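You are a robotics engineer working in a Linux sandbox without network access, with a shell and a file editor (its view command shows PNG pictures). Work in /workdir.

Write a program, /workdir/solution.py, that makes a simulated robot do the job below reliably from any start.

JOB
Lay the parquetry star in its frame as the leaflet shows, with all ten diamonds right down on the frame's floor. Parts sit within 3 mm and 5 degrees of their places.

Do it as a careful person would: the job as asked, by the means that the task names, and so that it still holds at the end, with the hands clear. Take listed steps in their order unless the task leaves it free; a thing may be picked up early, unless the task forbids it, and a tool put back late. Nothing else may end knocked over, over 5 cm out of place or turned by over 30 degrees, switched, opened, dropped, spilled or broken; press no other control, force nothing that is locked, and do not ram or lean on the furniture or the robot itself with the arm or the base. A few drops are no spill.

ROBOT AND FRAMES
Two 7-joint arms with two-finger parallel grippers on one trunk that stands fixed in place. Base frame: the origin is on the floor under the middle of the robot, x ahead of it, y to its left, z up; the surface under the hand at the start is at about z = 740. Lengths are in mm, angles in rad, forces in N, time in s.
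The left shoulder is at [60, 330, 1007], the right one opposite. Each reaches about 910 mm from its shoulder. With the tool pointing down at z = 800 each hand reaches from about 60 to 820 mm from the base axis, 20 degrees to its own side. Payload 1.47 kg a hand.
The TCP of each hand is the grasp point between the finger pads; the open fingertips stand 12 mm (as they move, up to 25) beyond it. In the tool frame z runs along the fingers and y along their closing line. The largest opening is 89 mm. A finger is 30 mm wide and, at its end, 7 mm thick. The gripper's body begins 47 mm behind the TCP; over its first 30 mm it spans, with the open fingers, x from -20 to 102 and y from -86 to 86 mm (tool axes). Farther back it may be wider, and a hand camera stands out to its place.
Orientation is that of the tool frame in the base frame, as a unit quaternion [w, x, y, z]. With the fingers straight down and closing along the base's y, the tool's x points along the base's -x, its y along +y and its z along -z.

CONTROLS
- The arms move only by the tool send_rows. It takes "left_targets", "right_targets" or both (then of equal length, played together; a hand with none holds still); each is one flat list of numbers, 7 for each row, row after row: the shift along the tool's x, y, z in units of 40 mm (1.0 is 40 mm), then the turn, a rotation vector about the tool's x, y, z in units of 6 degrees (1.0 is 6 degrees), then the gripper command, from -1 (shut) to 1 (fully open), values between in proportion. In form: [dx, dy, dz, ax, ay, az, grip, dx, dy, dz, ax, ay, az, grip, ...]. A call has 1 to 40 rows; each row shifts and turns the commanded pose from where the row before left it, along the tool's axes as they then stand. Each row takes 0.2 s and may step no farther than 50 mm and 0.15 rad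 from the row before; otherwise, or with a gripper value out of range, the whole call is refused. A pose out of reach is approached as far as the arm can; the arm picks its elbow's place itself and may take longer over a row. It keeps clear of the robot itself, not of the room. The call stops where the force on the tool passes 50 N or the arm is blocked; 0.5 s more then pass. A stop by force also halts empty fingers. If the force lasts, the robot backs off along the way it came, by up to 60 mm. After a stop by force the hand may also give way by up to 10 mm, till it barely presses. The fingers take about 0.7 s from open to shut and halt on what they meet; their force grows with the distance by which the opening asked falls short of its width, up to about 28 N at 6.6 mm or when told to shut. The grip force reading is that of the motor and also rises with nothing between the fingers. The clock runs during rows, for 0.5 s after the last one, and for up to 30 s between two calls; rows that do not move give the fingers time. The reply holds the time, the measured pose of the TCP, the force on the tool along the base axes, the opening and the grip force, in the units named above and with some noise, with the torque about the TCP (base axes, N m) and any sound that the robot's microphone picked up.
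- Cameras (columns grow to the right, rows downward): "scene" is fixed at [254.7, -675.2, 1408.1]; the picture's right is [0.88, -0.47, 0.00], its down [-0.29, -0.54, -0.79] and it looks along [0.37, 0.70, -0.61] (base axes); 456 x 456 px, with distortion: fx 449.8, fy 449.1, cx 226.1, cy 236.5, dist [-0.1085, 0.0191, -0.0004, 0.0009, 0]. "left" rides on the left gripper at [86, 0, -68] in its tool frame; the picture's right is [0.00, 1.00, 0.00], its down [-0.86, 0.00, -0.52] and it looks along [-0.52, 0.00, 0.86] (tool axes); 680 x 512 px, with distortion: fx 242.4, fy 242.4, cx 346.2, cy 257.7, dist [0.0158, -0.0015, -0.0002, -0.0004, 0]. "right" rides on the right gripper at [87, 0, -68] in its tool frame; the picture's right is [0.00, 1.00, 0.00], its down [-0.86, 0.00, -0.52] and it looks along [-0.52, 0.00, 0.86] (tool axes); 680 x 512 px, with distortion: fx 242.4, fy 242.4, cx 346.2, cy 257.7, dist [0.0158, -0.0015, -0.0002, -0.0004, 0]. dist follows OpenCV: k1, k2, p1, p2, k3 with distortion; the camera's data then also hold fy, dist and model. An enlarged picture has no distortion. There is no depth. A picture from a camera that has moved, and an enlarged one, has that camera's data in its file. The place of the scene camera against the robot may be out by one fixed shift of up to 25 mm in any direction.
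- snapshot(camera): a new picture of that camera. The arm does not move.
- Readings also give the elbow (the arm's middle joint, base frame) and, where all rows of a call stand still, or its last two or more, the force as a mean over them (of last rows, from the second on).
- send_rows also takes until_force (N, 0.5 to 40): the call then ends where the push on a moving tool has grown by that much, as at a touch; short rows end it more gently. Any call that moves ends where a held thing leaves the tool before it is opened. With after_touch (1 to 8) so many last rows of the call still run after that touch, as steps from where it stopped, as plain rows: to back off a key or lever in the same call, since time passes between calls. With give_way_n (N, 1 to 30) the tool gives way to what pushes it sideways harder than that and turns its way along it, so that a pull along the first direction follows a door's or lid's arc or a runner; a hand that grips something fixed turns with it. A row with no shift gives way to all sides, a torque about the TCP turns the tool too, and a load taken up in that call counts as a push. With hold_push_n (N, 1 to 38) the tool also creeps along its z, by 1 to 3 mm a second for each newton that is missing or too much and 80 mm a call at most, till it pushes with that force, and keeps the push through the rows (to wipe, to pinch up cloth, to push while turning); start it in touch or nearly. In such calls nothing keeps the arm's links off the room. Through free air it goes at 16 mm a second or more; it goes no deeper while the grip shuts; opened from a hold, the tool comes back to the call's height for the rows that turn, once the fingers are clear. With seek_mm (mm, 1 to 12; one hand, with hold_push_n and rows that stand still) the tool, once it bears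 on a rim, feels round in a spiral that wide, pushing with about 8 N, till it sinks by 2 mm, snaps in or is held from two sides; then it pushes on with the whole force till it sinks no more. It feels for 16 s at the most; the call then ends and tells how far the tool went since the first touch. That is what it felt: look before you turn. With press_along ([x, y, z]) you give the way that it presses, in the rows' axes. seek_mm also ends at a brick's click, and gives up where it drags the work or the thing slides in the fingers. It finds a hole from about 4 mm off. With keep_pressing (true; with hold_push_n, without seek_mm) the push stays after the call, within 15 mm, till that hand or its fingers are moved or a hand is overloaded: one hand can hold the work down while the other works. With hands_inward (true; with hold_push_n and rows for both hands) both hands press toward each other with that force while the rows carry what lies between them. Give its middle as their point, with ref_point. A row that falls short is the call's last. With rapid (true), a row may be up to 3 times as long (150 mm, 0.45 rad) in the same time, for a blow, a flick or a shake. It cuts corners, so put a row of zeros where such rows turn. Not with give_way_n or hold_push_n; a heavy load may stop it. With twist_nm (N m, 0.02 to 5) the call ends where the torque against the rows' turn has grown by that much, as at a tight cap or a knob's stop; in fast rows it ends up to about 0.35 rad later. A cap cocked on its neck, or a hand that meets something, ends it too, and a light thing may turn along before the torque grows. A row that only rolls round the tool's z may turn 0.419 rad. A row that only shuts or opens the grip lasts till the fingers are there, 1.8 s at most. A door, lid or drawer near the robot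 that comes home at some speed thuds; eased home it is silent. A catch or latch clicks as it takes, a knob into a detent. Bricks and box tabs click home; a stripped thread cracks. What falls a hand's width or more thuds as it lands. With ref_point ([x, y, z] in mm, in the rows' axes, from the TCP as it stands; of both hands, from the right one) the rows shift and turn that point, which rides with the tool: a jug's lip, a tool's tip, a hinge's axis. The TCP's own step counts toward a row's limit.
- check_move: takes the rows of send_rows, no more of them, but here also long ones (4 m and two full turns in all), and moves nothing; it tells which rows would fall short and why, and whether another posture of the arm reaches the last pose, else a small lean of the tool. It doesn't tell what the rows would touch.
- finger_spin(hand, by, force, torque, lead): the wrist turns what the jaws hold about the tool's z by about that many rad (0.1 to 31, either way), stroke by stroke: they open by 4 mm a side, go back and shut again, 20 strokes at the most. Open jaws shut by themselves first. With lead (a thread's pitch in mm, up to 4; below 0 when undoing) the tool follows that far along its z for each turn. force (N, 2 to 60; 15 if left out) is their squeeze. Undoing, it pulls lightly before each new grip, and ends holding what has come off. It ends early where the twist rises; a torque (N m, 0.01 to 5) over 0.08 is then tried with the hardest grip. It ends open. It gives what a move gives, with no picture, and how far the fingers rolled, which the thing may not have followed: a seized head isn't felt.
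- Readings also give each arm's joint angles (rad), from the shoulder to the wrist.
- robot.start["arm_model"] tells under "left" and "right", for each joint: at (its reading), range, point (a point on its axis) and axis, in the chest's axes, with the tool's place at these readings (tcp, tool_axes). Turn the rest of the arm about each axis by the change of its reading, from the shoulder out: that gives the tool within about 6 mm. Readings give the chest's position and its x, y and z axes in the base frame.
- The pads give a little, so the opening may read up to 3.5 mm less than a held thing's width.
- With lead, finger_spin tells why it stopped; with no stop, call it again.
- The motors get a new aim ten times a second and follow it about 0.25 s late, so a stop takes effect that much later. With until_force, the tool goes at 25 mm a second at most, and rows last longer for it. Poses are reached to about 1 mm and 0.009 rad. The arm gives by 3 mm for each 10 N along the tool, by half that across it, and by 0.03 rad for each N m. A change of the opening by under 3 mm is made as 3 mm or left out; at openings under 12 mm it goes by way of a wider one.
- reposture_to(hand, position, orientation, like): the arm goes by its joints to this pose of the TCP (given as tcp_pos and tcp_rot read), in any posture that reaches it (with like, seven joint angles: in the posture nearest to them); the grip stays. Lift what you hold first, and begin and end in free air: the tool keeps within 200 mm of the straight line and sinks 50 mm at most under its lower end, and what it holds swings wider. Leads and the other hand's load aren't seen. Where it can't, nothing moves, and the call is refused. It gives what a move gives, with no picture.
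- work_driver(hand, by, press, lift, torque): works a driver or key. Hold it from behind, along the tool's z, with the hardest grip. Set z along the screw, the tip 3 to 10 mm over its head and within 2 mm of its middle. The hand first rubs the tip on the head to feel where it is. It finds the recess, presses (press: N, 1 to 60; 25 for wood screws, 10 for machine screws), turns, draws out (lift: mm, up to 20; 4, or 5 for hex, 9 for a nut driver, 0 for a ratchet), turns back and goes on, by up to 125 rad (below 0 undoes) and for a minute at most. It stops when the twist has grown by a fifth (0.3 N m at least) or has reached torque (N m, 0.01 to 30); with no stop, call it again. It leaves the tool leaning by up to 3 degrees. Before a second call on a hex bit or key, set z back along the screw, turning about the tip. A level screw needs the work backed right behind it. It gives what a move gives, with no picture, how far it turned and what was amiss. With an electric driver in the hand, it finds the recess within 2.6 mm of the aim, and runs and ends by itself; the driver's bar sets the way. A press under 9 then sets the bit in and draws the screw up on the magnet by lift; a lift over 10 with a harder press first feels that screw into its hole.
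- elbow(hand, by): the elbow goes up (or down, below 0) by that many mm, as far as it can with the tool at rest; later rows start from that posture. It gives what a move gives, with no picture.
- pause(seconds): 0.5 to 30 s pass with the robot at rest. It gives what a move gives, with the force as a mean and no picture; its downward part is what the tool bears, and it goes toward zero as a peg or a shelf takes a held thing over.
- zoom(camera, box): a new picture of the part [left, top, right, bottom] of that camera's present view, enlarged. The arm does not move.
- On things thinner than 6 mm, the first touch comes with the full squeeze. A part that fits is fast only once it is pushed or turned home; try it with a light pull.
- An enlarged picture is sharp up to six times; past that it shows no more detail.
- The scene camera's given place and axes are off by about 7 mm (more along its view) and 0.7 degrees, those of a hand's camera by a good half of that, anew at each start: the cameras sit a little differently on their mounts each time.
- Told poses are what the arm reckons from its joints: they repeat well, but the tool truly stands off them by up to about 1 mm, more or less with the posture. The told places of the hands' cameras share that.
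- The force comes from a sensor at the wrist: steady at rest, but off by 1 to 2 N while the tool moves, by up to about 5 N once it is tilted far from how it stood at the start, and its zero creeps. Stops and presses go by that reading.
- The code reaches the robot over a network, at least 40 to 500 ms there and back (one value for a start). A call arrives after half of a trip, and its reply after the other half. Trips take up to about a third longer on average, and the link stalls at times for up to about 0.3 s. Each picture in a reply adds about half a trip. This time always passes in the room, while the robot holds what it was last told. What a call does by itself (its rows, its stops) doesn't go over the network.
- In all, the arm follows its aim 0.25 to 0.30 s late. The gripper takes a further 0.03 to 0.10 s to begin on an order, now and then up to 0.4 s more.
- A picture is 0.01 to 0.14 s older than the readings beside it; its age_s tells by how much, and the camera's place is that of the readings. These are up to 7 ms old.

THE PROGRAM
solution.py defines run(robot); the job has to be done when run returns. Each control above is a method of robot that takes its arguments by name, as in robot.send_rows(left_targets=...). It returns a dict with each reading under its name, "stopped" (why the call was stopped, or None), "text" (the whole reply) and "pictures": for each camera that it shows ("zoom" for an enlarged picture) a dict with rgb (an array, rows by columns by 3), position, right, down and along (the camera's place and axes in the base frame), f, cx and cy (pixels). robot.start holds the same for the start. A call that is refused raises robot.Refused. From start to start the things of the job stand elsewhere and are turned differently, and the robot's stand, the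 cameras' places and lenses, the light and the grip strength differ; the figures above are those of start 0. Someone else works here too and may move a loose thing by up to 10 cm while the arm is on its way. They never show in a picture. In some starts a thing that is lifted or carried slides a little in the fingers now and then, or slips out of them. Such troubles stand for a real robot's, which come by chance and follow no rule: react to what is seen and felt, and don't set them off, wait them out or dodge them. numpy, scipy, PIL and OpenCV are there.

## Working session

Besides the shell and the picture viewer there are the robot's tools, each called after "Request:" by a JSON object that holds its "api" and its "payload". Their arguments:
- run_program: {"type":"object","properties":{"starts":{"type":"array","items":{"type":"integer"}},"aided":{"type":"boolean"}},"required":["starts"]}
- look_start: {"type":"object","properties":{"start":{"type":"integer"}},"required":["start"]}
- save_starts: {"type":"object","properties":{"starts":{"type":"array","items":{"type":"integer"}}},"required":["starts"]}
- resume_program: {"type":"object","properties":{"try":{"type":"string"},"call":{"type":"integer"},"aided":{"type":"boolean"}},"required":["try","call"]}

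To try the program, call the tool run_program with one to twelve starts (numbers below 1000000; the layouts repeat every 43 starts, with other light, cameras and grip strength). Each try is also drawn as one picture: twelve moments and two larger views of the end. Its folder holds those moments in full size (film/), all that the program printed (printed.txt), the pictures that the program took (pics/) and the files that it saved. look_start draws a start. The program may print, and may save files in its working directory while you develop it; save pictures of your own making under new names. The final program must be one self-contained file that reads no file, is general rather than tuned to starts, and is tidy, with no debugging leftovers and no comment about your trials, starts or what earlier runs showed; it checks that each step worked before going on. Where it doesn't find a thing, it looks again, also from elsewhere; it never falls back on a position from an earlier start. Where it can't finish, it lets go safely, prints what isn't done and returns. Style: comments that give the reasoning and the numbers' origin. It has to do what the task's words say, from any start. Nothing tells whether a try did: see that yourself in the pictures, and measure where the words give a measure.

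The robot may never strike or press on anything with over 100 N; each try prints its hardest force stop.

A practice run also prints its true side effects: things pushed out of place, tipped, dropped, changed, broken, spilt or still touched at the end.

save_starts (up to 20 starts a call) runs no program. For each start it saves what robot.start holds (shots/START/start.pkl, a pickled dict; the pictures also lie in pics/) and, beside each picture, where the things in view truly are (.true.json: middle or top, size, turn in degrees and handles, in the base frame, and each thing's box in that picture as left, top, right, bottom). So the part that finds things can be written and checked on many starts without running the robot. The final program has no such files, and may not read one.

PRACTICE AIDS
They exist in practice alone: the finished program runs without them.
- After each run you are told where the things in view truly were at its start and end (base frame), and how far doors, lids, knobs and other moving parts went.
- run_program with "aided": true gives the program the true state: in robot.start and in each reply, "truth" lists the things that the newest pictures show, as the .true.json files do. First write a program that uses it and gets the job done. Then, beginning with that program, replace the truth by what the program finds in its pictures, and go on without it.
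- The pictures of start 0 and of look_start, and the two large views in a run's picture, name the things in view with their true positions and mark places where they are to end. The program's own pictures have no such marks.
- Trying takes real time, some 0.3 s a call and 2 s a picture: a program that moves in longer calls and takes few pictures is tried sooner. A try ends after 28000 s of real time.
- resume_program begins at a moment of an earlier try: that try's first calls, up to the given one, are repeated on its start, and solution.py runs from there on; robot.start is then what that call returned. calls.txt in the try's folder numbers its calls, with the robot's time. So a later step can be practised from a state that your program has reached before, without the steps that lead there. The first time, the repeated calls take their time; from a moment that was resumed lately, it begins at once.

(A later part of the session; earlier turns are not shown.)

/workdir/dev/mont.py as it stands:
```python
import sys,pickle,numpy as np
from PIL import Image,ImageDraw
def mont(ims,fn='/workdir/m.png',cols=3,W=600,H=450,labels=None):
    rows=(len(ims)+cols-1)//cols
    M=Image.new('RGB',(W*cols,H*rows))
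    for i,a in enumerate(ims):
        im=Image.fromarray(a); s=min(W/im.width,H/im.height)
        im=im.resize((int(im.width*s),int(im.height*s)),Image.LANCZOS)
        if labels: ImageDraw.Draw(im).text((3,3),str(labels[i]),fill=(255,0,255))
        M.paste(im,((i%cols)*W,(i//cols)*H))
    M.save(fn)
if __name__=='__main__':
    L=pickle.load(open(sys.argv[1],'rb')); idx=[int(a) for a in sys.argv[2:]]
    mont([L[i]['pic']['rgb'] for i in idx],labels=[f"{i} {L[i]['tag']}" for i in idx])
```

```bash
cd /workdir; sed -n 1,330p src/e_job.py
```

```text
# --------------------------------------------------------------------------------------------------------- job

HIGH = TABLE + 215      # the hands start above this level, clear of all that stands on the table
DEPTH = 6.5             # how far the fingertips reach down a diamond's sides: the laid ones stand 10 mm over the rim,
#                         so it is 3 mm inside the rim before the fingertips come down to its neighbours' tops
HOVER = 32.0            # height over its place at which a diamond is measured: 12 mm over its neighbours

Grip = namedtuple('Grip', 'cost hand piece grasp q opening')


def grasp_pose(kind, angle, lean, depth):
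    """The tool's pose on a diamond.  At angle (plus or minus its half angle) the pads lie flat on two sides."""
    R = tool_pose([0, 0, 0, angle, lean, 0])[:3, :3]
    return pose((THICK / 2 - depth) * UP - tip_length(kind.width) * R[:, 2], R)


def raised(q, by):
    return np.r_[q[:2], q[2] + by, q[3:]]


def apart(A, B):
    """Distance and angle between two poses of a diamond, which looks the same after half a turn."""
    return norm(A[:3, 3] - B[:3, 3]), np.degrees(np.arccos(min(abs(A[:3, 0] @ B[:3, 0]), abs(A[:3, 2] @ B[:3, 2]), 1)))


class Job:
    def __init__(self, robot):
        self.hands = [Hand(robot, 'left'), Hand(robot, 'right')]
        self.hand = self.hands[0]       # the one at work; the other rests
        self.frame = None
        self.laid = set()               # numbers of the filled places
        self.loose = []                 # the other diamonds, where last seen
        self.held = None                # a Piece with its pose in the axes of the working hand
        self.last_seen = None           # where a missing diamond is looked for first
        self.grid = self.bare = self.free = self.room = None

    def place(self, number):
        return Piece(PLACES[number].kind, self.frame @ PLACES[number].T)

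    def star(self):
        return [self.place(number) for number in sorted(self.laid)]

    def relief(self, without=None):
        return Relief(self.frame, self.star() + [p for p in self.loose if p is not without])

    def forget(self, piece):
        self.loose = [p for p in self.loose if p is not piece]
        self.last_seen = piece.T[:2, 3]

    # ---- getting about

    def use(self, hand):
        if hand is not self.hand:
            self.park()
            self.hand = hand

    def park(self):
        self.hand.move(self.hand.at_height(max(self.hand.aim[2], self.hand.rest[2])), self.hand.rest)

    def can_follow(self, hand, *path):
        """Asks the robot itself whether the path is in reach, with the other arm out of the way."""
        self.use(hand)
        reply = hand.robot.check_move(**hand.targets(hand.rows(hand.aim, path, 300.0, 60.0)))
        return 'fall short' not in reply['text']

    def elbow_room(self, q, gap):
        """How far the gripper at q is from the furniture, that is from all that was not seen to be free table."""
        points = apply(tool_pose(q), gripper_points(gap))
        return self.room[self.grid.index(points[points[:, 2] < HIGH])].min(initial=100.0)

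    def fits(self, q, gap, relief):
        """Whether the gripper at q keeps 2 mm from the known things, and clear of the furniture."""
        points = apply(tool_pose(q), gripper_points(gap))
        around = points[:, None] + [[2, 2, 0], [2, -2, 0], [-2, 2, 0], [-2, -2, 0]]
        return (relief.under(around) < around[..., 2] - 1).all() and self.elbow_room(q, gap) > 2

    def travel(self, q, step=45.0):
        """Takes the working hand to q by the simplest way that clears the furniture; else it goes over the top."""
        hand, start = self.hand, self.hand.aim
        level, top = max(start[2], q[2]), max(start[2], q[2], hand.rest[2])
        via = self.frame[:2, 3] - [60, 0]
        ways = [[q], [np.r_[start[:2], level, start[3:]], np.r_[q[:2], level, q[3:]], q],
                [np.r_[via, level, start[3:]], np.r_[via, level, q[3:]], np.r_[q[:2], level, q[3:]], q]]
        gap = max(hand.gap, hand.opening)
        for way in ways if self.room is not None else []:
            poses = np.concatenate([np.linspace(a, b, 20)[1:] for a, b in zip([start] + way, way)])
            least = min(8.0, self.elbow_room(start, gap), self.elbow_room(q, gap))
            if all(self.elbow_room(p, gap) >= max(least - 2, 1) and hand.wrist(p) > 5 for p in poses):
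                return hand.move(*way, step=step)
        top = max(min(top, 1000.0), level)
        hand.move(np.r_[start[:2], top, start[3:]], np.r_[q[:2], top, q[3:]], q, step=step)

    # ---- getting to know the scene

    def find_frame(self):
        for x, y in ((450, 100), (550, 300), (330, 60)):
            for hand in self.hands:
                self.use(hand)
                hand.opening = WIDE
                hand.move(hand.at_height(1060), [x, y * hand.side, 1060, 10 * hand.side, 0, 0])
                # The upper part of the view holds no dark fingers, which would make the camera wash out the rest.
                for part in ([120, 0, 560, 330], None):
                    frame = spot_frame(hand.look(part=part))
                    if frame is not None:
                        return frame
        raise Trouble('the frame was not found')

    def calibrate(self, hand, first):
        """Finds the hand's true height by a touch on the frame's floor, and its camera's true mounting from three
        views of the frame.  The first hand's idea of the frame's place becomes that of both."""
        self.use(hand)
        middle = self.frame[:2, 3]
        near = middle + 40 * heading(bearing(hand.shoulder[:2] - middle))
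        tip, hand.opening = tip_length(0), 0.0
        hand.move([*near, hand.aim[2], 30 * hand.side, 0, 0], [*near, RIM + 30 + tip, 30 * hand.side, 0, 0])
        hand.feel(FLOOR + 6 + tip, 5.0, 5.0)
        if not hand.feel(FLOOR - 10 + tip):
            raise Trouble('no floor was felt in the frame')
        hand.shift_axes([0, 0, hand.q[2] - tip - FLOOR])
        hand.move(hand.at_height(RIM + 70))
        hand.opening = WIDE
        views = []
        for yaw, z, back in ((140, 900, 0), (80, 845, 10), (20, 930, 70)):
            hand.move([*(near - back * heading(yaw * hand.side)), z, yaw * hand.side, 0, 0])
            views.append(hand.look(apply(self.frame, FRAME.corners * 1.05)))

        def model(x):
            frame = nudge(self.frame, [x[6], x[7], 0, 0, 0, x[8]])
            return [(nudge(view.told, x[:6]), frame) for view in views]

        # The spreads are the task's errors of a hand camera, and those of the frame's first sighting.
        fit = fit_edges(views, model, frame_edges, [4, 4, 7, 0.4, 0.4, 0.4, 15, 15, 2], (12, 8, 4, 2, 1, 0.5, 0.4))
        trace('cal', fit.x, fit.share)
        if fit.share < 0.7:
            raise Trouble('the %s camera could not be calibrated' % hand.name)
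        hand.mount, frame = fit.x[:6], model(fit.x)[0][1]
        if first:
            self.frame = frame
        else:
            hand.shift_axes(frame[:3, 3] - self.frame[:3, 3])

    def frame_in(self, view, pieces):
        """The frame as this very picture shows it, which takes out the errors of the arm's present posture."""
        fit = fit_pose([view], self.frame, frame_edges, [2, 2, 0.7, 0.15, 0.15, 1], (4, 2, 1, 0.5, 0.4),
                       [(kind, T, 1.5) for kind, T in pieces])
        trace('frame', (inv(self.frame) @ fit.x)[:3, 3], bearing(fit.x[:, 0]), fit.share, fit.sides)
        if fit.share < 0.6 or fit.sides < 5:
            raise Trouble('the frame is not where it was')
        return flat(*fit.x[:2, 3], RIM, bearing(fit.x[:, 0]))

    def look_down(self, middle, half, z, yaw=15.0):
        """A picture of the table within half of middle, by the nearer hand, from the height z."""
        if abs(middle[1]) > 130:
            self.use(self.hands[int(middle[1] < 0)])
        hand = self.hand
        # The fingers hide what lies more than 40 degrees ahead of the camera, which is 86 mm behind the TCP.
        q = np.r_[middle, z, 0, 0, 0]
        q[3] = bearing(middle - hand.shoulder[:2]) + yaw * hand.side
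        q[:2] -= (0.3 * (z - TABLE) - 45) * heading(q[3])
        while hand.stretch(q) < 15:
            q[:2] += 10 * heading(bearing(hand.shoulder[:2] - q[:2]))
        hand.opening = WIDE
        self.travel(q)
        return hand.look([[*(middle + np.multiply(half, [a, b])), TABLE] for a in (-1, 1) for b in (-1, 1)])

    def take_in(self, view, leaning=False):
        """Brings the loose diamonds and the map of the free table up to date with a picture."""
        search, cells = Search(view, self.frame), self.grid.points(TABLE)
        self.bare |= bare_table(view, search.tones, self.grid)
        # A diamond is an island in the bare table, or is on the mat; the furniture's clutter is not searched.
        ground = cv2.morphologyEx(self.bare.astype(np.uint8), cv2.MORPH_CLOSE, disc(25)) > 0
        seeds = Grid(view.eye, (420, 420), 3.5).xy.reshape(-1, 2)
        seeds = seeds[ground[self.grid.index(seeds)]]
        self.loose = [p for p in self.loose if not view.shows(apply(p.T, p.kind.corners)).all()
                      or search.confirm(p.kind, p.T, self.star() + [o for o in self.loose if o is not p])]
        for turns in [LYING] + [LEANING] * leaning:
            for kind in (BROAD, SLIM):
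                if self.missing(kind):
                    fresh = seeds[Relief(self.frame, self.loose).under(seeds) <= Relief(self.frame, []).under(seeds)]
                    self.loose += search.find(kind, self.star() + self.loose, fresh, turns)[:self.missing(kind)]
        self.free |= self.bare
        for kind, T in self.loose:
            # The table under and just behind a diamond, with the sharp part of its shadow, is no furniture.
            near = np.abs(self.grid.xy - T[:2, 3]).max(2) < 90
            self.free[near] |= kind.hides(apply(inv(T), view.eye), apply(inv(T), cells[near]), 5.0)
        furniture = cv2.morphologyEx((~self.free).astype(np.uint8), cv2.MORPH_OPEN, disc(6))
        self.room = ndimage.distance_transform_edt(furniture == 0) * self.grid.cell
        trace('take_in', [(p.kind.name, np.round(p.T[:3, 3]), round(tilt_of(p.T))) for p in self.loose])

    def missing(self, kind):
        return max(5 - sum(p.kind is kind for p in self.star() + self.loose) - bool(self.held and self.held.kind is kind), 0)

    def survey_side(self, side, shift=0.0):
        self.use(self.hands[side < 0])
        middle = self.frame[:2, 3] + [-40, side * (230 + shift)]
        self.take_in(self.look_down(middle, (260, 230), 1060, 15 + shift / 4), leaning=shift != 0)

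    def prepare(self):
        for hand in self.hands:
            hand.go_home()
        self.frame = self.find_frame()
        self.grid = Relief(self.frame, []).grid
        for hand in sorted(self.hands, key=lambda hand: hand is not self.hand):
            first = self.bare is None
            self.calibrate(hand, first)
            if first:
                self.bare = np.abs(apply(inv(self.frame), self.grid.points(RIM))[..., :2]).max(2) < MAT_HALF + 6
                self.free = self.bare.copy()
            self.survey_side(hand.side)

    def seek(self):
        """Looks for missing diamonds: where one was last seen, over the frame, on both sides, then from elsewhere."""
        middle = self.frame[:2, 3]
        looks = [lambda: self.take_in(self.look_down(self.last_seen, (170, 170), 960), leaning=True),
                 lambda: self.inspect(leaning=True), lambda: self.survey_side(1), lambda: self.survey_side(-1),
                 lambda: self.take_in(self.look_down(middle - [230, 0], (200, 280), 1060), leaning=True),
                 lambda: self.survey_side(1, 120), lambda: self.survey_side(-1, 120),
                 lambda: self.inspect(leaning=True, yaw=110)]
        for look in looks[self.last_seen is None:]:
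            if not self.missing(BROAD) + self.missing(SLIM):
                break
            look()

    def inspect(self, leaning=False, yaw=30.0):
        """Looks at the star.  A place counts as filled only while its diamond is seen to lie in it, to two thirds of
        the 3 mm and 5 degrees allowed."""
        view = self.look_down(self.frame[:2, 3], (135, 135), 915, yaw)
        frame = self.frame_in(view, self.star() + self.loose)
        search = Search(view, frame)
        for number in sorted(self.laid):
            kind, T = PLACES[number].kind, frame @ PLACES[number].T
            others = occluders(frame, [Piece(PLACES[n].kind, frame @ PLACES[n].T) for n in self.laid - {number}])
            fit = fit_pose([view], T, kind.edges, [2, 2, 0.2, 0.1, 0.1, 3], (2.5, 1.2, 0.6), others)
            off, twist = apart(fit.x, T)
            colour = search.coloured(kind, T, others)
            trace('inspect', number, (inv(T) @ fit.x)[:2, 3], twist, fit.share, colour)
            if fit.share < 0.6 or off > 2 or twist > 3.3 or colour < 0.5:
                self.laid.remove(number)
        if self.missing(BROAD) + self.missing(SLIM):
            self.take_in(view, leaning)

    # ---- planning

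    def grips(self, piece, leans, depth, relief):
        """The ways to take a piece.  Upright tools, room for the fingers and an arm well within its reach are best."""
        kind, found = piece.kind, []
        top = apply(piece.T, face_points(kind, 3, THICK / 2))
        if (relief.under(top) > top[:, 2]).any():
            return found
        for hand in self.hands:
            for angle in np.array([1, -1, 1, -1]) * kind.half_angle + [0, 0, 180, 180]:
                for lean in leans:
                    grasp = grasp_pose(kind, angle, lean, depth - min(abs(lean), 8) / 8)
                    q = hand.angles_for(piece.T @ grasp)
                    if q is None or hand.stretch(raised(q, 80)) < 3:
                        continue
                    for extra, cost in ((16, 0), (8, 10)):
                        if self.fits(q, kind.width + extra, relief):
                            cost += (abs(lean) + 3 * (hand is not self.hand) + max(20 - hand.stretch(q), 0) / 4
                                     + max(15 - self.elbow_room(q, kind.width + extra), 0) / 2)
                            found.append(Grip(cost, hand, piece, grasp, q, kind.width + extra))
                            break
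        return sorted(found, key=lambda grip: grip.cost)

    def release_height(self, kind, T, grasp, relief):
        """How far over its pose T a diamond has to be let go for the opening fingers to clear its neighbours."""
        tips = np.concatenate([gripper_points(kind.width + extra)[:28] for extra in (2, 10)])
        tips = apply(T @ grasp, np.c_[tips[:, :2], np.full(len(tips), tip_length(kind.width))])
        return max((relief.under(tips) + 0.7 - tips[:, 2]).max(), 0.0)

    def lay_plans(self, piece, number, relief):
        """The ways to bring a piece to its place in one grip, as (cost, grip, q at the place)."""
        plans = []
        for grip in self.grips(piece, (0, 4, -4, 8, -8), DEPTH, relief):
            for half_turn in (0, 180):
                T = nudge(self.place(number).T, [0, 0, 0, 0, 0, half_turn])
                q = grip.hand.angles_for(T @ grip.grasp)
                if q is not None and self.elbow_room(q, piece.kind.width + 10) > 2:
                    cost = (grip.cost + max(25 - grip.hand.stretch(q), 0) / 3 + abs(grip.hand.wrist(q) - 100) / 60
                            + abs(q[3] - grip.q[3]) / 60
                            + self.release_height(piece.kind, T, grip.grasp, relief) / 2)
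                    plans.append((cost, grip, q))
        return plans

    def parking_place(self, hand, kind, grasp, number):
        """A pose on the free table at which this hand can set a diamond down, and from which it can then go to the
        place of that number in one grip."""
        relief = self.relief()
        taken = ndimage.distance_transform_edt(relief.height <= TABLE) * self.grid.cell
        spots = Grid(self.frame[:2, 3], (280, 280), 35.0).xy.reshape(-1, 2)
        spots = spots[(taken[self.grid.index(spots)] > 62) & (self.room[self.grid.index(spots)] > 60)]
        fallback = None
        for spot in sorted(spots, key=lambda spot: norm(spot - self.frame[:2, 3] + [190, 0])):
            for yaw in sorted(range(0, 360, 30), key=lambda yaw: abs(wrap(yaw + bearing(-grasp[:2, 0]) - hand.aim[3]))):
                T = flat(*spot, TABLE + THICK / 2, yaw)
                q = hand.angles_for(T @ grasp)
                if q is None or not self.fits(q, kind.width + 16, relief):
                    continue
                if number is None or any(plan[0] < 15 for plan in self.lay_plans(Piece(kind, T), number, relief)):
                    return T, q
                fallback = fallback or (T, q)
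        if fallback is None:
            raise Trouble('there is no room to set a diamond down')
        return fallback

    def slide_plans(self, piece, relief):
        """Ways to slide a hemmed-in diamond under a fingertip to where it can be gripped, shortest first."""
        foot = apply(piece.T, face_points(piece.kind, 1, -THICK / 2))
        presses = []
        for hand in self.hands:
            for yaw in range(0, 360, 30):
                for lean in (0, 10, -10, 20, -20):
                    R = tool_pose([0, 0, 0, yaw, lean, 0])[:3, :3]
                    # A leaning fingertip bears on one edge, 15 mm from its middle; that edge goes to the middle.
                    q = hand.angles_for(pose(apply(piece.T, [0, 0, THICK / 2]) - R @ [-15 * np.sign(lean), 0, tip_length(0)], R))
                    if q is not None and self.fits(raised(q, 2), 0, relief):
                        presses.append((abs(lean) + max(12 - self.elbow_room(q, 0), 0), hand, q))
        presses.sort(key=lambda press: press[0])
        for length in (25, 45, 65):
            plans = []
            for way in range(0, 360, 30):
                step = np.r_[length * heading(way), 0]
                swept = foot + np.linspace(0.25, 1.25, 9)[:, None, None] * step
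                if (relief.under(swept) > swept[..., 2] + 2).any() or self.room[self.grid.index(swept[3:])].min() < 1:
                    continue
                grips = self.grips(Piece(piece.kind, pose(step) @ piece.T), (0, 10, -10), DEPTH, relief)
                for cost, hand, q in presses if grips else []:
                    end = q + np.r_[step, 0, 0, 0]
                    if hand.angles_for(tool_pose(end)) is not None and self.fits(raised(end, 2), 0, relief):
```

```bash
cd /workdir; sed -n '331,$p' src/e_job.py
```

```text
                        plans.append((cost + grips[0].cost, hand, q, end))
                        break
            yield from sorted(plans, key=lambda plan: plan[0])

    # ---- handling

    def look_again(self, piece, q):
        """Looks at a piece from just over q, as somebody may have moved it.  Gives it as it lies now, or None after
        noting that it is elsewhere."""
        self.travel(raised(q, 75))
        view = self.hand.look(apply(piece.T, piece.kind.corners * [1.5, 2, 1]))
        self.forget(piece)
        seen = Search(view, self.frame).confirm(piece.kind, piece.T, self.star() + self.loose, (8, 4, 2, 1, 0.5))
        if seen is None:
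            raise Trouble('a %s diamond is not where it was seen' % piece.kind.name)
        self.loose.append(seen)
        return seen

    def pick(self, grip):
        hand, kind = grip.hand, grip.piece.kind
        self.use(hand)
        hand.opening = grip.opening
        piece = self.look_again(grip.piece, grip.q)
        if tilt_of(piece.T) < 2:
            # Lying flat, it rests on a level known by touch, which is surer than its size in the picture.
            level = np.median(self.relief(piece).under(apply(piece.T, face_points(kind, 3, 0)))) + THICK / 2
            T = flat(*piece.T[:2, 3], level if abs(level - piece.T[2, 3]) < 2.5 else piece.T[2, 3], bearing(piece.T[:, 0]))
        else:
            T = piece.T
        q = tool_angles(T @ grip.grasp, hand.aim[3])
        self.forget(piece)
        hand.move(q + np.r_[(DEPTH + 8) * T[:3, 2], 0, 0, 0])
        if hand.send([q, q], 2.0, until_force=4.0):
            raise Trouble('the fingers met something on their way down')
        if abs(hand.q[2] - q[2]) > 0.6:
            hand.move(raised(q, q[2] - hand.q[2]))
        hand.grip(0.0)
        trace('gripped', hand.gap, hand.q - q)
        if abs(hand.gap - kind.width) > 2.5:
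            hand.grip(grip.opening)
            raise Trouble('the fingers did not close on the sides of the diamond')
        # The pads have centred and squared it; along and across their faces it is where it lay.
        lying = inv(hand.T) @ T
        self.held = Piece(kind, pose([lying[0, 3], 0, lying[2, 3]], inv(grip.grasp)[:3, :3]))
        self.carry(raised(hand.aim, self.relief().height.max() + 12 + THICK / 2 - T[2, 3]), lift=True)

    def carry(self, q, lift=False):
        hand = self.hand
        try:
            hand.move(q, step=12.0) if lift else self.travel(q, step=25.0)
        finally:
            self.last_seen = hand.q[:2]
            if hand.gap < self.held.kind.width - 6:
                self.held = None
        if self.held is None:
            raise Trouble('the diamond slipped out of the fingers')

    def set_down(self, number=None):
        """Puts the held diamond on the free table."""
        hand, (kind, in_hand) = self.hand, self.held
        T, q = self.parking_place(hand, kind, inv(in_hand), number)
        self.carry(np.r_[q[:2], max(hand.aim[2], q[2] + 40), q[3:]])
        if not hand.feel(q[2] + 5, 4.0, 4.0):
            hand.feel(q[2] - 6)
        trace('set_down', hand.q - q)
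        T[:2, 3] = (hand.T @ in_hand)[:2, 3]
        self.let_go(kind.width + 14)
        self.loose.append(Piece(kind, T))

    def let_go(self, opening):
        self.hand.grip(opening)
        self.held = None
        self.hand.move(raised(self.hand.aim, 12), raised(self.hand.aim, 45), step=12.0)

    def measure_held(self, view):
        """Measures how the diamond sits in the fingers; tells whether that is still as it was gripped."""
        hand, (kind, in_hand) = self.hand, self.held
        # Where the pads cover the top's chamfer, its edge would seem to lie farther in.
        end = tip_length(hand.gap)
        pads = [(box(-16, 16, *sorted((s * (hand.gap / 2 - 3), s * (hand.gap / 2 + 3))), end - DEPTH - 3, end), hand.T, 0.0)
                for s in (1, -1)]
        camera, tip = view.T, pose([0, 0, end - DEPTH / 2])

        def fitted(start, spread):
            def moved(x):
                return nudge(tip, start + x) @ inv(tip) @ in_hand
            fit = fit_edges([view], lambda x: [(camera, hand.T @ moved(x))], kind.edges, spread, (4, 2, 1, 0.5, 0.4), pads)
            trace('held', start + fit.x, fit.share, fit.sides)
            return fit.share, start + fit.x, moved(fit.x)

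        firm = fitted(np.zeros(6), [3, 2, 0.4, 0.2, 0.3, 1])
        free = fitted(np.zeros(6), [4, 2, 4, 0.5, 8, 1])
        if firm[0] > 0.75 and abs(free[1][2]) < 3 and abs(free[1][4]) < 3:
            self.held = Piece(kind, firm[2])
            return True
        return False

    def way_in(self, number):
        """The direction, in the frame's axes, in which the diamond of this place bears on its laid neighbours."""
        kind, T = PLACES[number]
        normals = kind.normals[:4] @ T[:3, :3].T
        beside = apply(T, (kind.corners[:4] + np.roll(kind.corners[:4], -1, 0)) * [0.5, 0.5, 0]) + 3 * normals
        way = sum((normals[PLACES[n].kind.outside_by(apply(inv(PLACES[n].T), beside)) < 0].sum(0) for n in self.laid),
                  np.zeros(3))
        return way / max(norm(way), 1e-6)

    def lay(self, number, q):
        """Lowers the held diamond into its place and lets go."""
        hand, kind = self.hand, self.held.kind
        way = self.way_in(number)
        across = np.cross(UP, way) if way.any() else PLACES[number].T[:3, 1]
        self.carry(raised(q, max(HOVER, hand.aim[2] - q[2])))
        for shift in ((0.3, 0), (1.0, 0), (0.5, 0.9), (0.5, -0.9), (-0.4, 0)):
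            view = hand.look(part=[166, 125, 526, 396])
            if not self.measure_held(view):
                raise Trouble('the diamond has slid in the fingers')
            carried = Piece(kind, hand.T @ self.held.T)
            frame = self.frame_in(view, self.star() + [carried])
            T = frame @ PLACES[number].T
            if T[:3, 0] @ carried.T[:3, 0] < 0:
                T = nudge(T, [0, 0, 0, 0, 0, 180])
            q = tool_angles(T @ inv(self.held.T), hand.aim[3])
            height = self.release_height(kind, T, inv(self.held.T), self.relief())

            def over(inward, sideways, up):
                return q + np.r_[frame[:3, :3] @ (inward * way + sideways * across) + up * UP, 0, 0, 0]

            # It comes down 3 mm away from its neighbours to just over the rim, and then moves up to them: that
            # squares them up, and its sharp foot cannot catch on their tops.
            hand.move(over(-3, 0, THICK + 4), step=10.0)
            if not hand.feel(q[2] + RIM - FLOOR + 3, 3.0, 2.0):
                hand.settle(over(*shift, RIM - FLOOR + 3))
                trace('settled', hand.q - over(*shift, RIM - FLOOR + 3), hand.force)
                touched = hand.feel(q[2] + (height or -1.0), 2.5, 0.8)
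                trace('down', number, touched, hand.q - q, height, hand.force)
                if hand.q[2] - q[2] < max(height + 1.2, 3.0) or not touched:
                    self.last_seen = T[:2, 3]
                    return self.let_go(kind.width + 8)
            trace('caught', hand.q - q)
            self.carry(over(-1, 0, HOVER), lift=True)
        raise Trouble('the diamond does not go into its place')

    def press(self, number):
        """Presses a laid diamond home with the shut fingers, and checks by the height of the touch that it is down."""
        hand, (kind, T) = self.hand, self.place(number)
        q = hand.aim.copy()
        if kind is SLIM:
            # Along the diamond, the fingertips (30 by 14 mm) touch nothing but its top.
            q[3] += wrap(bearing(T[:, 0]) - q[3], 180)
        if hand.angles_for(tool_pose(q)) is None:
            q = hand.aim.copy()
        tips = gripper_points(0)[:28] @ tool_pose(q)[:3, :3].T
        q[:3] = [*(T[:2, 3] - tips[:, :2].mean(0)), TOPS - tips[:, 2].min()]
        hand.opening = 0.0
        hand.move(raised(q, 45), raised(q, 14), step=8.0)
        for attempt in range(3):
            touched = hand.feel(q[2] - 5, 5.0)
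            left = hand.q[2] - q[2]
            trace('press', number, touched, left)
            if not touched or left < 1.5 or attempt == 2:
                break
            # Caught on an edge by a hair: worked round by 1.5 mm under the finger, it drops in.
            here = hand.aim
            circle = [here + np.r_[1.5 * heading(a), 0, 2 * np.sin(np.radians(2 * a)), 0, 0] for a in range(0, 720, 45)]
            hand.send(circle + [here], 2.0, hold_push_n=6.0)
            hand.aim = hand.q
            hand.move(np.r_[q[:2], hand.q[2] + 5, q[3:]])
        hand.move(raised(q, 45), step=15.0)
        if not touched or abs(left) > 1.5:
            raise Trouble('the %s diamond is not down on the floor of the frame' % kind.name)

    def slide(self, piece, hand, q, end):
        """Draws a diamond over the table under the shut fingers, which grip wood better than the table does."""
        self.use(hand)
        hand.opening = WIDE / 2
        step = np.r_[self.look_again(piece, q).T[:2, 3] - piece.T[:2, 3], 0, 0, 0, 0]
        piece = self.loose[-1]
        self.forget(piece)
        hand.opening = 0.0
        hand.move(raised(q + step, 40), raised(q + step, 8), step=12.0)
        if hand.feel(q[2] - 4):
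            down = hand.T[:3, :3].T @ -UP
            hand.send([np.r_[end[:2] + step[:2], hand.aim[2:]]], 4.0, hold_push_n=4.0, press_along=[float(v) for v in down])
            hand.aim = hand.q
        hand.move(raised(hand.aim, 45), step=15.0)
        self.last_seen = hand.q[:2]

    def advance(self):
        """Does the next thing towards filling the first empty place."""
        number = min(set(range(10)) - self.laid)
        kind = PLACES[number].kind
        in_the_way = [p for p in self.loose if norm(p.T[:2, 3] - self.frame[:2, 3]) < FRAME_IN + p.kind.long]
        pieces = in_the_way or [p for p in self.loose if p.kind is kind]
        reliefs = [self.relief(piece) for piece in pieces]
        plans = [plan for piece, relief in zip(pieces, reliefs) if piece.kind is kind and len(in_the_way) < 2
                 for plan in self.lay_plans(piece, number, relief)]
        for cost, grip, q in sorted(plans, key=lambda plan: plan[0])[:8]:
            if self.can_follow(grip.hand, raised(grip.q, 75), grip.q, raised(q, HOVER), q):
                trace('lay', number, grip.hand.name, cost, grip.q, q)
                self.pick(grip)
                self.lay(number, q)
                self.press(number)
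                self.laid.add(number)
                return self.inspect()
        # No hand reaches both a diamond and the place: one is first brought nearer, with the tool leaning if need be.
        grips = [grip for piece, relief in zip(pieces, reliefs)
                 for grip in self.grips(piece, (0, 6, -6, 12, -12, 18, -18, 24, -24), 9.0, relief)]
        for grip in sorted(grips, key=lambda grip: grip.cost)[:8]:
            if self.can_follow(grip.hand, raised(grip.q, 75), grip.q):
                trace('fetch', number, grip.hand.name, grip.cost, grip.q)
                self.pick(grip)
                return self.set_down(number if grip.piece.kind is kind else None)
        for piece, relief in zip(pieces, reliefs):
            for cost, hand, q, end in self.slide_plans(piece, relief):
                if self.can_follow(hand, raised(q, 75), q, end):
                    trace('slide', number, hand.name, cost, q, end)
                    return self.slide(piece, hand, q, end)
        for piece in pieces:
            self.forget(piece)
        raise Trouble('no %s diamond can be taken' % kind.name)

    def recover(self):
        """Gets the working hand empty and up from whatever went wrong."""
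        hand = self.hand
        hand.send([hand.aim] * 2, 1.0)
        if self.held and hand.gap < self.held.kind.width - 6:
            self.held = None
        if hand.q[2] < TOPS + 50:
            hand.move(hand.at_height(TOPS + 55), step=12.0)
        if self.held:
            self.set_down()

    def work(self):
        self.prepare()
        troubles = 0
        for _ in range(60):
            try:
                self.seek()
                if len(self.laid) == 10:
                    return
                self.advance()
            except Trouble as trouble:
                print('Trying again:', trouble)
                troubles += 1
                if troubles > 8:
                    return
                self.recover()


def run(robot):
    job = Job(robot)
    NOTE['job'] = job
    job.work()
    job.park()
    print('laid', sorted(job.laid))
```

```bash
cd /workdir; cat dev/lg.py dev/sm.py dev/ov.py dev/th.py; ls runs/013_start22; nproc; free -g | head -2
```

```text
import sys,pickle,cv2,numpy as np
sys.path[:0]=['/workdir','/workdir/dev']
import solution as S
from mont import mont
np.set_printoptions(precision=2,suppress=True,linewidth=200)
def load(run):
    L,N=pickle.load(open(f'/workdir/runs/{run}/log.pkl','rb'))
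    for l in L: l['pic']['rgb']=cv2.imdecode(l['pic']['rgb'],1)
    return L,N
def view(l):
    return S.View(l['pic'],l['offset'],l['mount'],[(p,l['T'],1.) for p in S.gripper_parts(l['gap'])])
if __name__=='__main__':
    L,N=load(sys.argv[1])
    if len(sys.argv)==2:
        print(' '.join(f"{i}:{l['h'][0]}:{l['tag']}" for i,l in enumerate(L)))
    else:
        idx=[int(a) for a in sys.argv[2:]]; n=len(idx); c=min(n,3 if n>4 else 2)
        mont([L[i]['pic']['rgb'] for i in idx],cols=c,W=500 if n>4 else 680,H=377 if n>4 else 513,labels=[f"{i} {L[i]['tag']}" for i in idx])
# summary of runs: truth is not in folder, so use trace
import sys,glob,re
for d in sorted(glob.glob(f'/workdir/runs/{sys.argv[1]}_start*')):
    try: T=open(d+'/trace.txt').read().splitlines()
    except Exception: print(d,'no trace'); continue
    print('==',d.split('/')[-1],len(T))
    for t in T:
        w=t.split()
        if len(w)<3 or not re.match(r'c\d+',w[0]): print('   ',t[:150]); continue
        if w[2] in ('PRINT','STOPPED','SHORT','caught','fetch','slide','set_down','tilted','edge') or (w[2]=='press' and abs(float(w[-1]))>1): print('  ',t[:170])
from lg import *
def overlay(v,items,z=5,half=None,others=()):
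    """items: (edges_of,T). crop round first"""
    im=cv2.resize(v.rgb,None,fx=z,fy=z,interpolation=cv2.INTER_CUBIC).clip(0,255).astype(np.uint8); U=[]
    for E,T in items:
        P,D,Sl,_=S.edge_points(E(S.apply(S.inv(T),v.eye))); ok=v.shows(S.apply(T,P),others); P,D,Sl=P[ok],D[ok],Sl[ok]
        if not len(P): continue
        u=v.project(S.apply(T,P)); U.append(u)
        f,n,st,sc=v.find_edges(S.apply(T,P),D@T[:3,:3].T,0.5+np.linalg.norm(Sl,axis=1))
        for a,b,s in zip(u,f,st):
            cv2.circle(im,tuple(((a+.5)*z).astype(int)),1,(255,0,0),-1)
            if s>S.FAINT: cv2.circle(im,tuple(((b+.5)*z).astype(int)),1,(0,255,0),-1)
    if half:
        c=(U[0].mean(0)*z).astype(int); h=int(half*z); im=im[max(c[1]-h,0):c[1]+h,max(c[0]-h,0):c[0]+h]
    return im
from lg import *
L,N=load(sys.argv[1])
K={'broad':S.BROAD,'slim':S.SLIM}
class H: pass
for i,l in enumerate(L):
    if l['tag']=='lay':
        j=S.Job.__new__(S.Job); j.hand=H(); j.hand.T=l['T']; j.hand.gap=l['gap']; j.held=S.Piece(K[l['held'][0]],l['held'][1])
        S.TR.clear(); r=j.measure_held(view(l)); print(i,l['held'][0],r,' | '.join(t[12:] for t in S.TR))
calls.txt
film
film.png
log.pkl
pics
printed.txt
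solution.py
trace.txt
2
               total        used        free      shared  buff/cache   available
Mem:               3           0           3           0           0           3
```

```bash
cd /workdir; grep -E "inspect|PRINT|lay |press" runs/013_start22/trace.txt | cut -c1-150 | sed -n 20,110p
```

```text
c154 p22 press 4 True -0.01
c157 p23 inspect 0 [0.6 -1.2] 0.85 1.00 1.00
c157 p23 inspect 1 [-0.4 -1.1] 0.84 0.99 1.00
c157 p23 inspect 2 [-0.2 -0.9] 0.48 1.00 1.00
c157 p23 inspect 3 [0.5 -0.6] 0.49 1.00 1.00
c157 p23 inspect 4 [0.3 -0.2] 1.05 1.00 1.00
c160 p23 lay 5 right 8.17 [611.0 -279.2 778.5 -163.7 0.0 -0.0] [650.9 -49.0 789.5 -72.1 0.0 -0.0]
c187 p25 press 5 True -0.22
c190 p26 inspect 0 [0.9 0.1] 0.43 0.98 1.00
c190 p26 inspect 1 [-0.5 -0.6] 0.31 1.00 1.00
c190 p26 inspect 2 [0.1 -0.5] 0.13 1.00 1.00
c190 p26 inspect 3 [-0.4 -1.2] 0.49 0.87 1.00
c190 p26 inspect 4 [0.4 -0.0] 1.20 1.00 1.00
c190 p26 inspect 5 [0.8 0.2] 0.20 1.00 1.00
c191 p26 lay 6 right 4.32 [524.4 -230.7 777.8 -24.5 0.0 -0.0] [605.8 13.3 789.5 -36.1 -0.0 -0.0]
c211 p28 press 6 True -0.02
c214 p29 inspect 0 [1.3 0.1] 0.14 0.96 1.00
c214 p29 inspect 1 [-0.1 -0.5] 0.46 0.97 1.00
c214 p29 inspect 2 [0.1 -0.4] 0.48 1.00 1.00
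c214 p29 inspect 3 [-0.2 -0.5] 0.32 1.00 1.00
c214 p29 inspect 4 [0.5 0.1] 1.08 0.99 1.00
c214 p29 inspect 5 [0.7 0.1] 0.19 0.99 1.00
c214 p29 inspect 6 [0.6 0.3] 0.30 1.00 1.00
c228 p30 lay 7 right 8.50 [375.8 -14.1 778.5 -138.0 0.0 0.0] [532.6 -10.4 789.5 -144.1 0.0 0.0]
c248 p32 press 7 True -0.02
c251 p33 inspect 0 [1.1 0.1] 0.14 0.99 1.00
c251 p33 inspect 1 [-0.3 -0.5] 0.52 0.95 1.00
c251 p33 inspect 2 [0.3 -0.5] 0.29 0.92 1.00
c251 p33 inspect 3 [-0.4 -0.2] 0.09 1.00 1.00
c251 p33 inspect 4 [0.5 0.2] 1.02 0.98 1.00
c251 p33 inspect 5 [0.8 0.0] 0.22 1.00 0.00
c251 p33 inspect 6 [0.1 -0.0] 0.64 0.99 0.00
c251 p33 inspect 7 [-0.3 0.6] 1.29 0.85 0.00
c255 p35 inspect 0 [1.0 -0.0] 0.24 0.99 1.00
c255 p35 inspect 1 [-0.0 -0.2] 0.62 1.00 1.00
c255 p35 inspect 2 [0.4 -0.5] 0.20 0.79 1.00
c255 p35 inspect 3 [-0.3 -0.2] 0.19 1.00 1.00
c255 p35 inspect 4 [0.5 0.1] 0.89 0.98 1.00
c262 p37 PRINT Trying again: a slim diamond is not where it was seen
c277 p39 PRINT Trying again: the fingers did not close on the sides of the diamond
c282 p40 PRINT Trying again: no slim diamond can be taken
c297 p42 PRINT Trying again: the fingers did not close on the sides of the diamond
c303 p43 PRINT Trying again: no slim diamond can be taken
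c307 p44 PRINT Trying again: no slim diamond can be taken
c311 p45 PRINT Trying again: no slim diamond can be taken
c315 p46 PRINT Trying again: no slim diamond can be taken
c319 p47 PRINT Trying again: no slim diamond can be taken
c320 p47 PRINT laid (0 1 2 3 4)
```

```bash
cd /workdir; python dev/lg.py 013_start22 29 33 34 35 36 37
```

```text
(no output)
```

View /workdir/m.png

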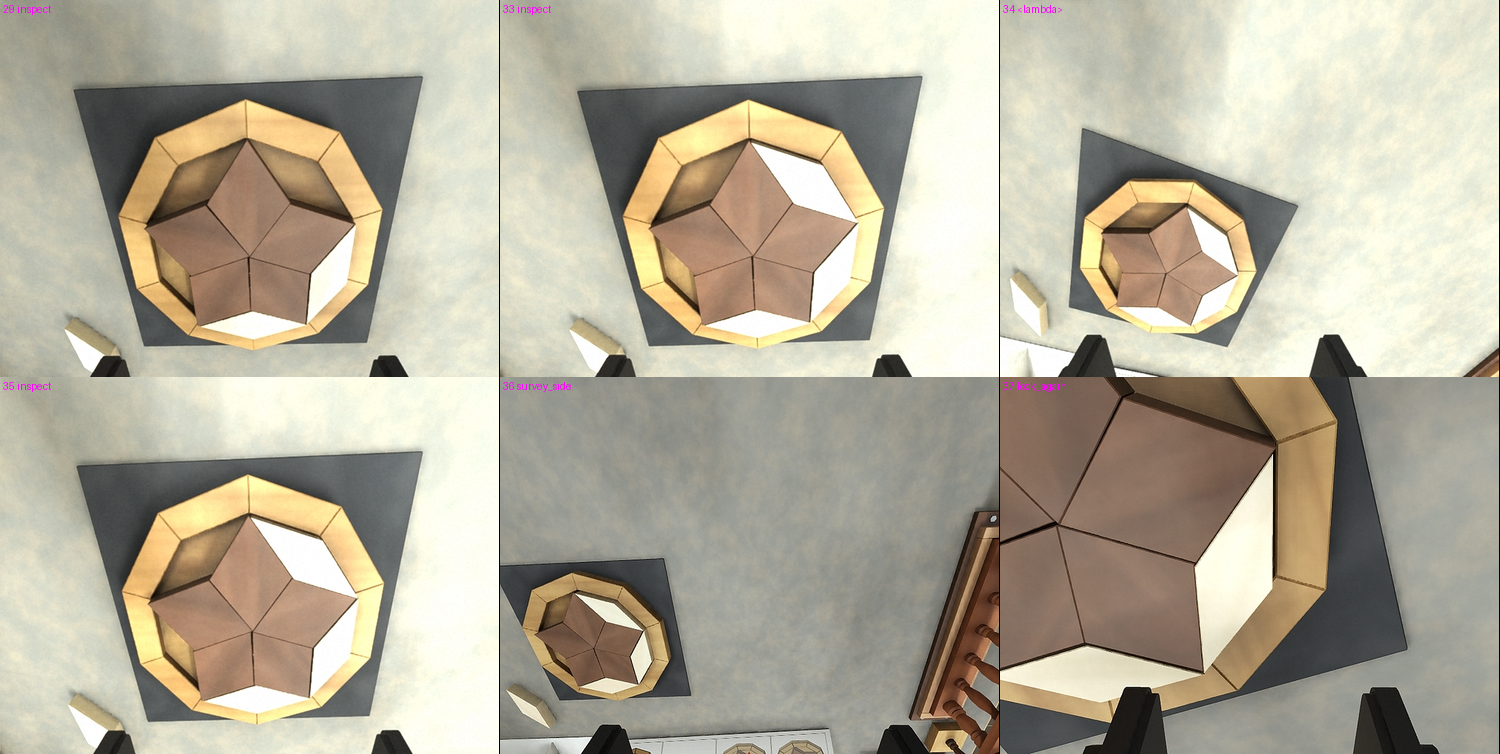

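```bash
cd /workdir; grep -E " (frame|PRINT|lay|press|held|down|caught) " runs/013_start33/trace.txt | cut -c1-150 | sed -n '36,140p'; grep -E " (inspect|take_in) " runs/013_start33/trace.txt | tail -12 | cut -c1-200
```

```text
c166 p24 lay 5 right 7.97 [598.2 -318.1 778.7 -148.1 0.0 -0.1] [648.8 -100.6 789.5 -72.4 0.0 -0.0]
c175 p26 held [-0.7 -0.5 0.1 -0.0 -0.1 -0.4] 1.00 4
c175 p26 held [-0.8 -0.5 0.5 -0.2 -1.0 -0.4] 1.00 4
c175 p26 frame [0.1 -0.6 -0.2] 0.23 1.00 4
c175 p26 PRINT Trying again: the frame is not where it was
c182 p26 lay 5 right 4.20 [371.7 -65.7 778.5 -102.0 0.0 -0.0] [648.8 -100.6 789.5 -72.4 0.0 -0.0]
c190 p28 held [0.1 -0.4 0.0 -0.0 -0.1 -0.3] 1.00 4
c190 p28 held [0.1 -0.4 0.4 -0.2 -1.0 -0.2] 1.00 4
c190 p28 frame [0.3 -0.6 -0.1] 0.28 1.00 4
c190 p28 PRINT Trying again: the frame is not where it was
c198 p28 lay 5 right 4.10 [372.5 -64.6 778.5 -108.0 0.0 -0.0] [648.8 -100.6 789.5 -108.4 0.0 -0.0]
c206 p30 held [-0.1 0.3 0.2 0.0 -0.1 -0.3] 1.00 4
c206 p30 held [-0.2 0.2 0.7 0.2 -1.3 -0.4] 1.00 4
c206 p30 frame [-0.1 -1.0 -0.4] 0.24 0.98 10
c214 p30 down 5 False [-0.7 0.3 6.3 0.4 0.0 0.1] 6.76 [-0.1 -0.5 0.2]
c218 p30 press 5 True 0.28
c221 p31 frame [0.3 -0.6 -0.5] 0.18 1.00 18
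c222 p31 lay 6 right 4.41 [507.0 -405.9 778.6 -49.4 -0.0 0.1] [604.0 -38.1 789.5 -36.4 -0.0 -0.0]
c230 p33 held [0.1 -0.9 0.2 0.0 0.0 -0.5] 1.00 4
c230 p33 held [-0.0 -1.0 0.7 0.3 -0.8 -0.5] 1.00 4
c230 p33 frame [0.8 -0.7 -0.7] 0.10 0.95 8
c235 p33 down 6 False [0.3 0.0 7.6 -0.1 0.2 -0.0] 7.08 [-0.1 -0.1 0.1]
c239 p33 press 6 True -0.01
c242 p34 frame [0.5 -0.5 -0.5] 0.21 1.00 16
c243 p34 lay 7 right 7.02 [395.2 -158.2 779.0 -185.4 -0.0 0.0] [530.7 -61.4 789.5 -144.4 0.0 -0.0]
c251 p36 held [-0.1 0.2 0.2 0.0 -0.1 -0.1] 1.00 4
c251 p36 held [-0.2 0.1 0.8 0.1 -1.2 -0.2] 1.00 4
c251 p36 frame [0.4 0.3 0.2] 0.11 1.00 4
c251 p36 PRINT Trying again: the frame is not where it was
c259 p36 lay 7 right 4.94 [373.4 -99.7 778.5 -138.0 0.0 0.0] [530.7 -61.4 789.5 -144.4 0.0 -0.0]
c267 p38 held [-0.4 0.1 0.2 0.0 -0.0 -0.1] 1.00 4
c267 p38 held [-0.5 0.1 0.5 0.3 -0.9 -0.2] 1.00 4
c267 p38 frame [0.4 0.2 0.4] 0.14 1.00 4
c267 p38 PRINT Trying again: the frame is not where it was
c274 p38 lay 7 right 4.94 [373.4 -100.7 778.5 -138.0 0.0 0.0] [530.7 -61.4 789.5 -144.4 0.0 -0.0]
c282 p40 held [0.3 0.2 0.1 0.0 -0.1 0.2] 1.00 4
c282 p40 held [0.2 0.2 0.6 0.1 -1.4 0.0] 1.00 4
c282 p40 frame [0.2 0.3 0.2] 0.12 1.00 4
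c282 p40 PRINT Trying again: the frame is not where it was
c289 p40 lay 7 right 4.94 [373.5 -100.1 778.5 -138.0 0.0 0.0] [530.7 -61.4 789.5 -144.4 0.0 -0.0]
c297 p42 held [0.1 0.4 0.1 0.0 -0.1 0.1] 1.00 4
c297 p42 held [0.0 0.4 0.5 0.0 -1.0 -0.1] 1.00 4
c297 p42 frame [0.4 0.2 0.2] 0.13 1.00 4
c297 p42 PRINT Trying again: the frame is not where it was
c304 p42 lay 7 right 4.94 [373.2 -100.7 778.5 -138.0 0.0 0.0] [530.7 -61.4 789.5 -144.4 0.0 -0.0]
c312 p44 held [-0.0 0.2 0.4 0.1 0.0 -0.2] 1.00 4
c312 p44 held [-0.2 0.1 1.1 0.2 -1.0 -0.2] 1.00 4
c312 p44 frame [0.5 0.3 0.1] 0.13 1.00 4
c312 p44 PRINT Trying again: the frame is not where it was
c319 p44 lay 7 right 4.94 [373.6 -99.1 778.5 -138.0 0.0 0.0] [530.7 -61.4 789.5 -144.4 0.0 -0.0]
c327 p46 held [0.3 -0.0 -0.0 0.0 -0.1 0.0] 1.00 4
c327 p46 held [0.3 0.0 0.4 0.1 -1.4 -0.2] 1.00 4
c327 p46 frame [0.1 0.3 0.3] 0.13 1.00 5
c335 p46 down 7 False [-0.2 -0.5 7.6 0.3 0.1 -0.1] 6.63 [-0.2 -0.1 0.1]
c339 p46 press 7 True 0.16
c342 p47 frame [0.2 -0.7 -0.4] 0.20 1.00 14
c343 p47 lay 8 right 10.84 [702.2 -363.9 779.5 -99.2 0.1 -0.0] [530.2 -138.3 789.5 -36.4 -0.0 -0.0]
c351 p49 held [-0.1 -0.8 0.3 -0.0 0.0 -0.0] 1.00 4
c351 p49 held [-0.2 -0.8 0.6 -0.1 -0.3 -0.1] 1.00 4
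c351 p49 frame [1.7 -2.3 -1.7] 0.22 0.80 8
c359 p49 down 8 False [0.4 0.6 7.8 0.2 -0.2 -0.1] 6.36 [0.0 0.3 0.8]
c363 p49 press 8 True -0.01
c366 p50 frame [0.4 -0.9 -0.4] 0.20 1.00 12
c366 p50 PRINT Trying again: no slim diamond can be taken
c369 p51 PRINT Trying again: no slim diamond can be taken
c370 p51 PRINT laid (0 1 2 3 4 5 6 7)
c342 p47 inspect 7 [-0.4 0.3] 0.29 0.99 1.00
c366 p50 inspect 0 [0.3 1.2] 0.23 1.00 1.00
c366 p50 inspect 1 [1.2 0.1] 0.01 0.99 1.00
c366 p50 inspect 2 [1.2 -0.1] 0.30 0.99 1.00
c366 p50 inspect 3 [1.1 0.2] 0.46 0.99 1.00
c366 p50 inspect 4 [-0.6 0.3] 0.20 0.99 1.00
c366 p50 inspect 5 [0.3 0.1] 0.14 0.99 1.00
c366 p50 inspect 6 [-0.4 0.1] 0.11 0.99 1.00
c366 p50 inspect 7 [-0.3 0.4] 0.32 1.00 1.00
c366 p50 inspect 8 [3.2 0.5] 0.69 1.00 1.00
c366 p50 take_in ((slim [714.0 -272.0 750.0] 0) (slim [533.0 -142.0 760.0] 0))
c369 p51 take_in ((slim [714.0 -272.0 750.0] 0) (slim [532.0 -141.0 762.0] 0))
```

```bash
cd /workdir; python dev/lg.py 013_start33 26 28 36 44 46 47
```

```text
(no output)
```

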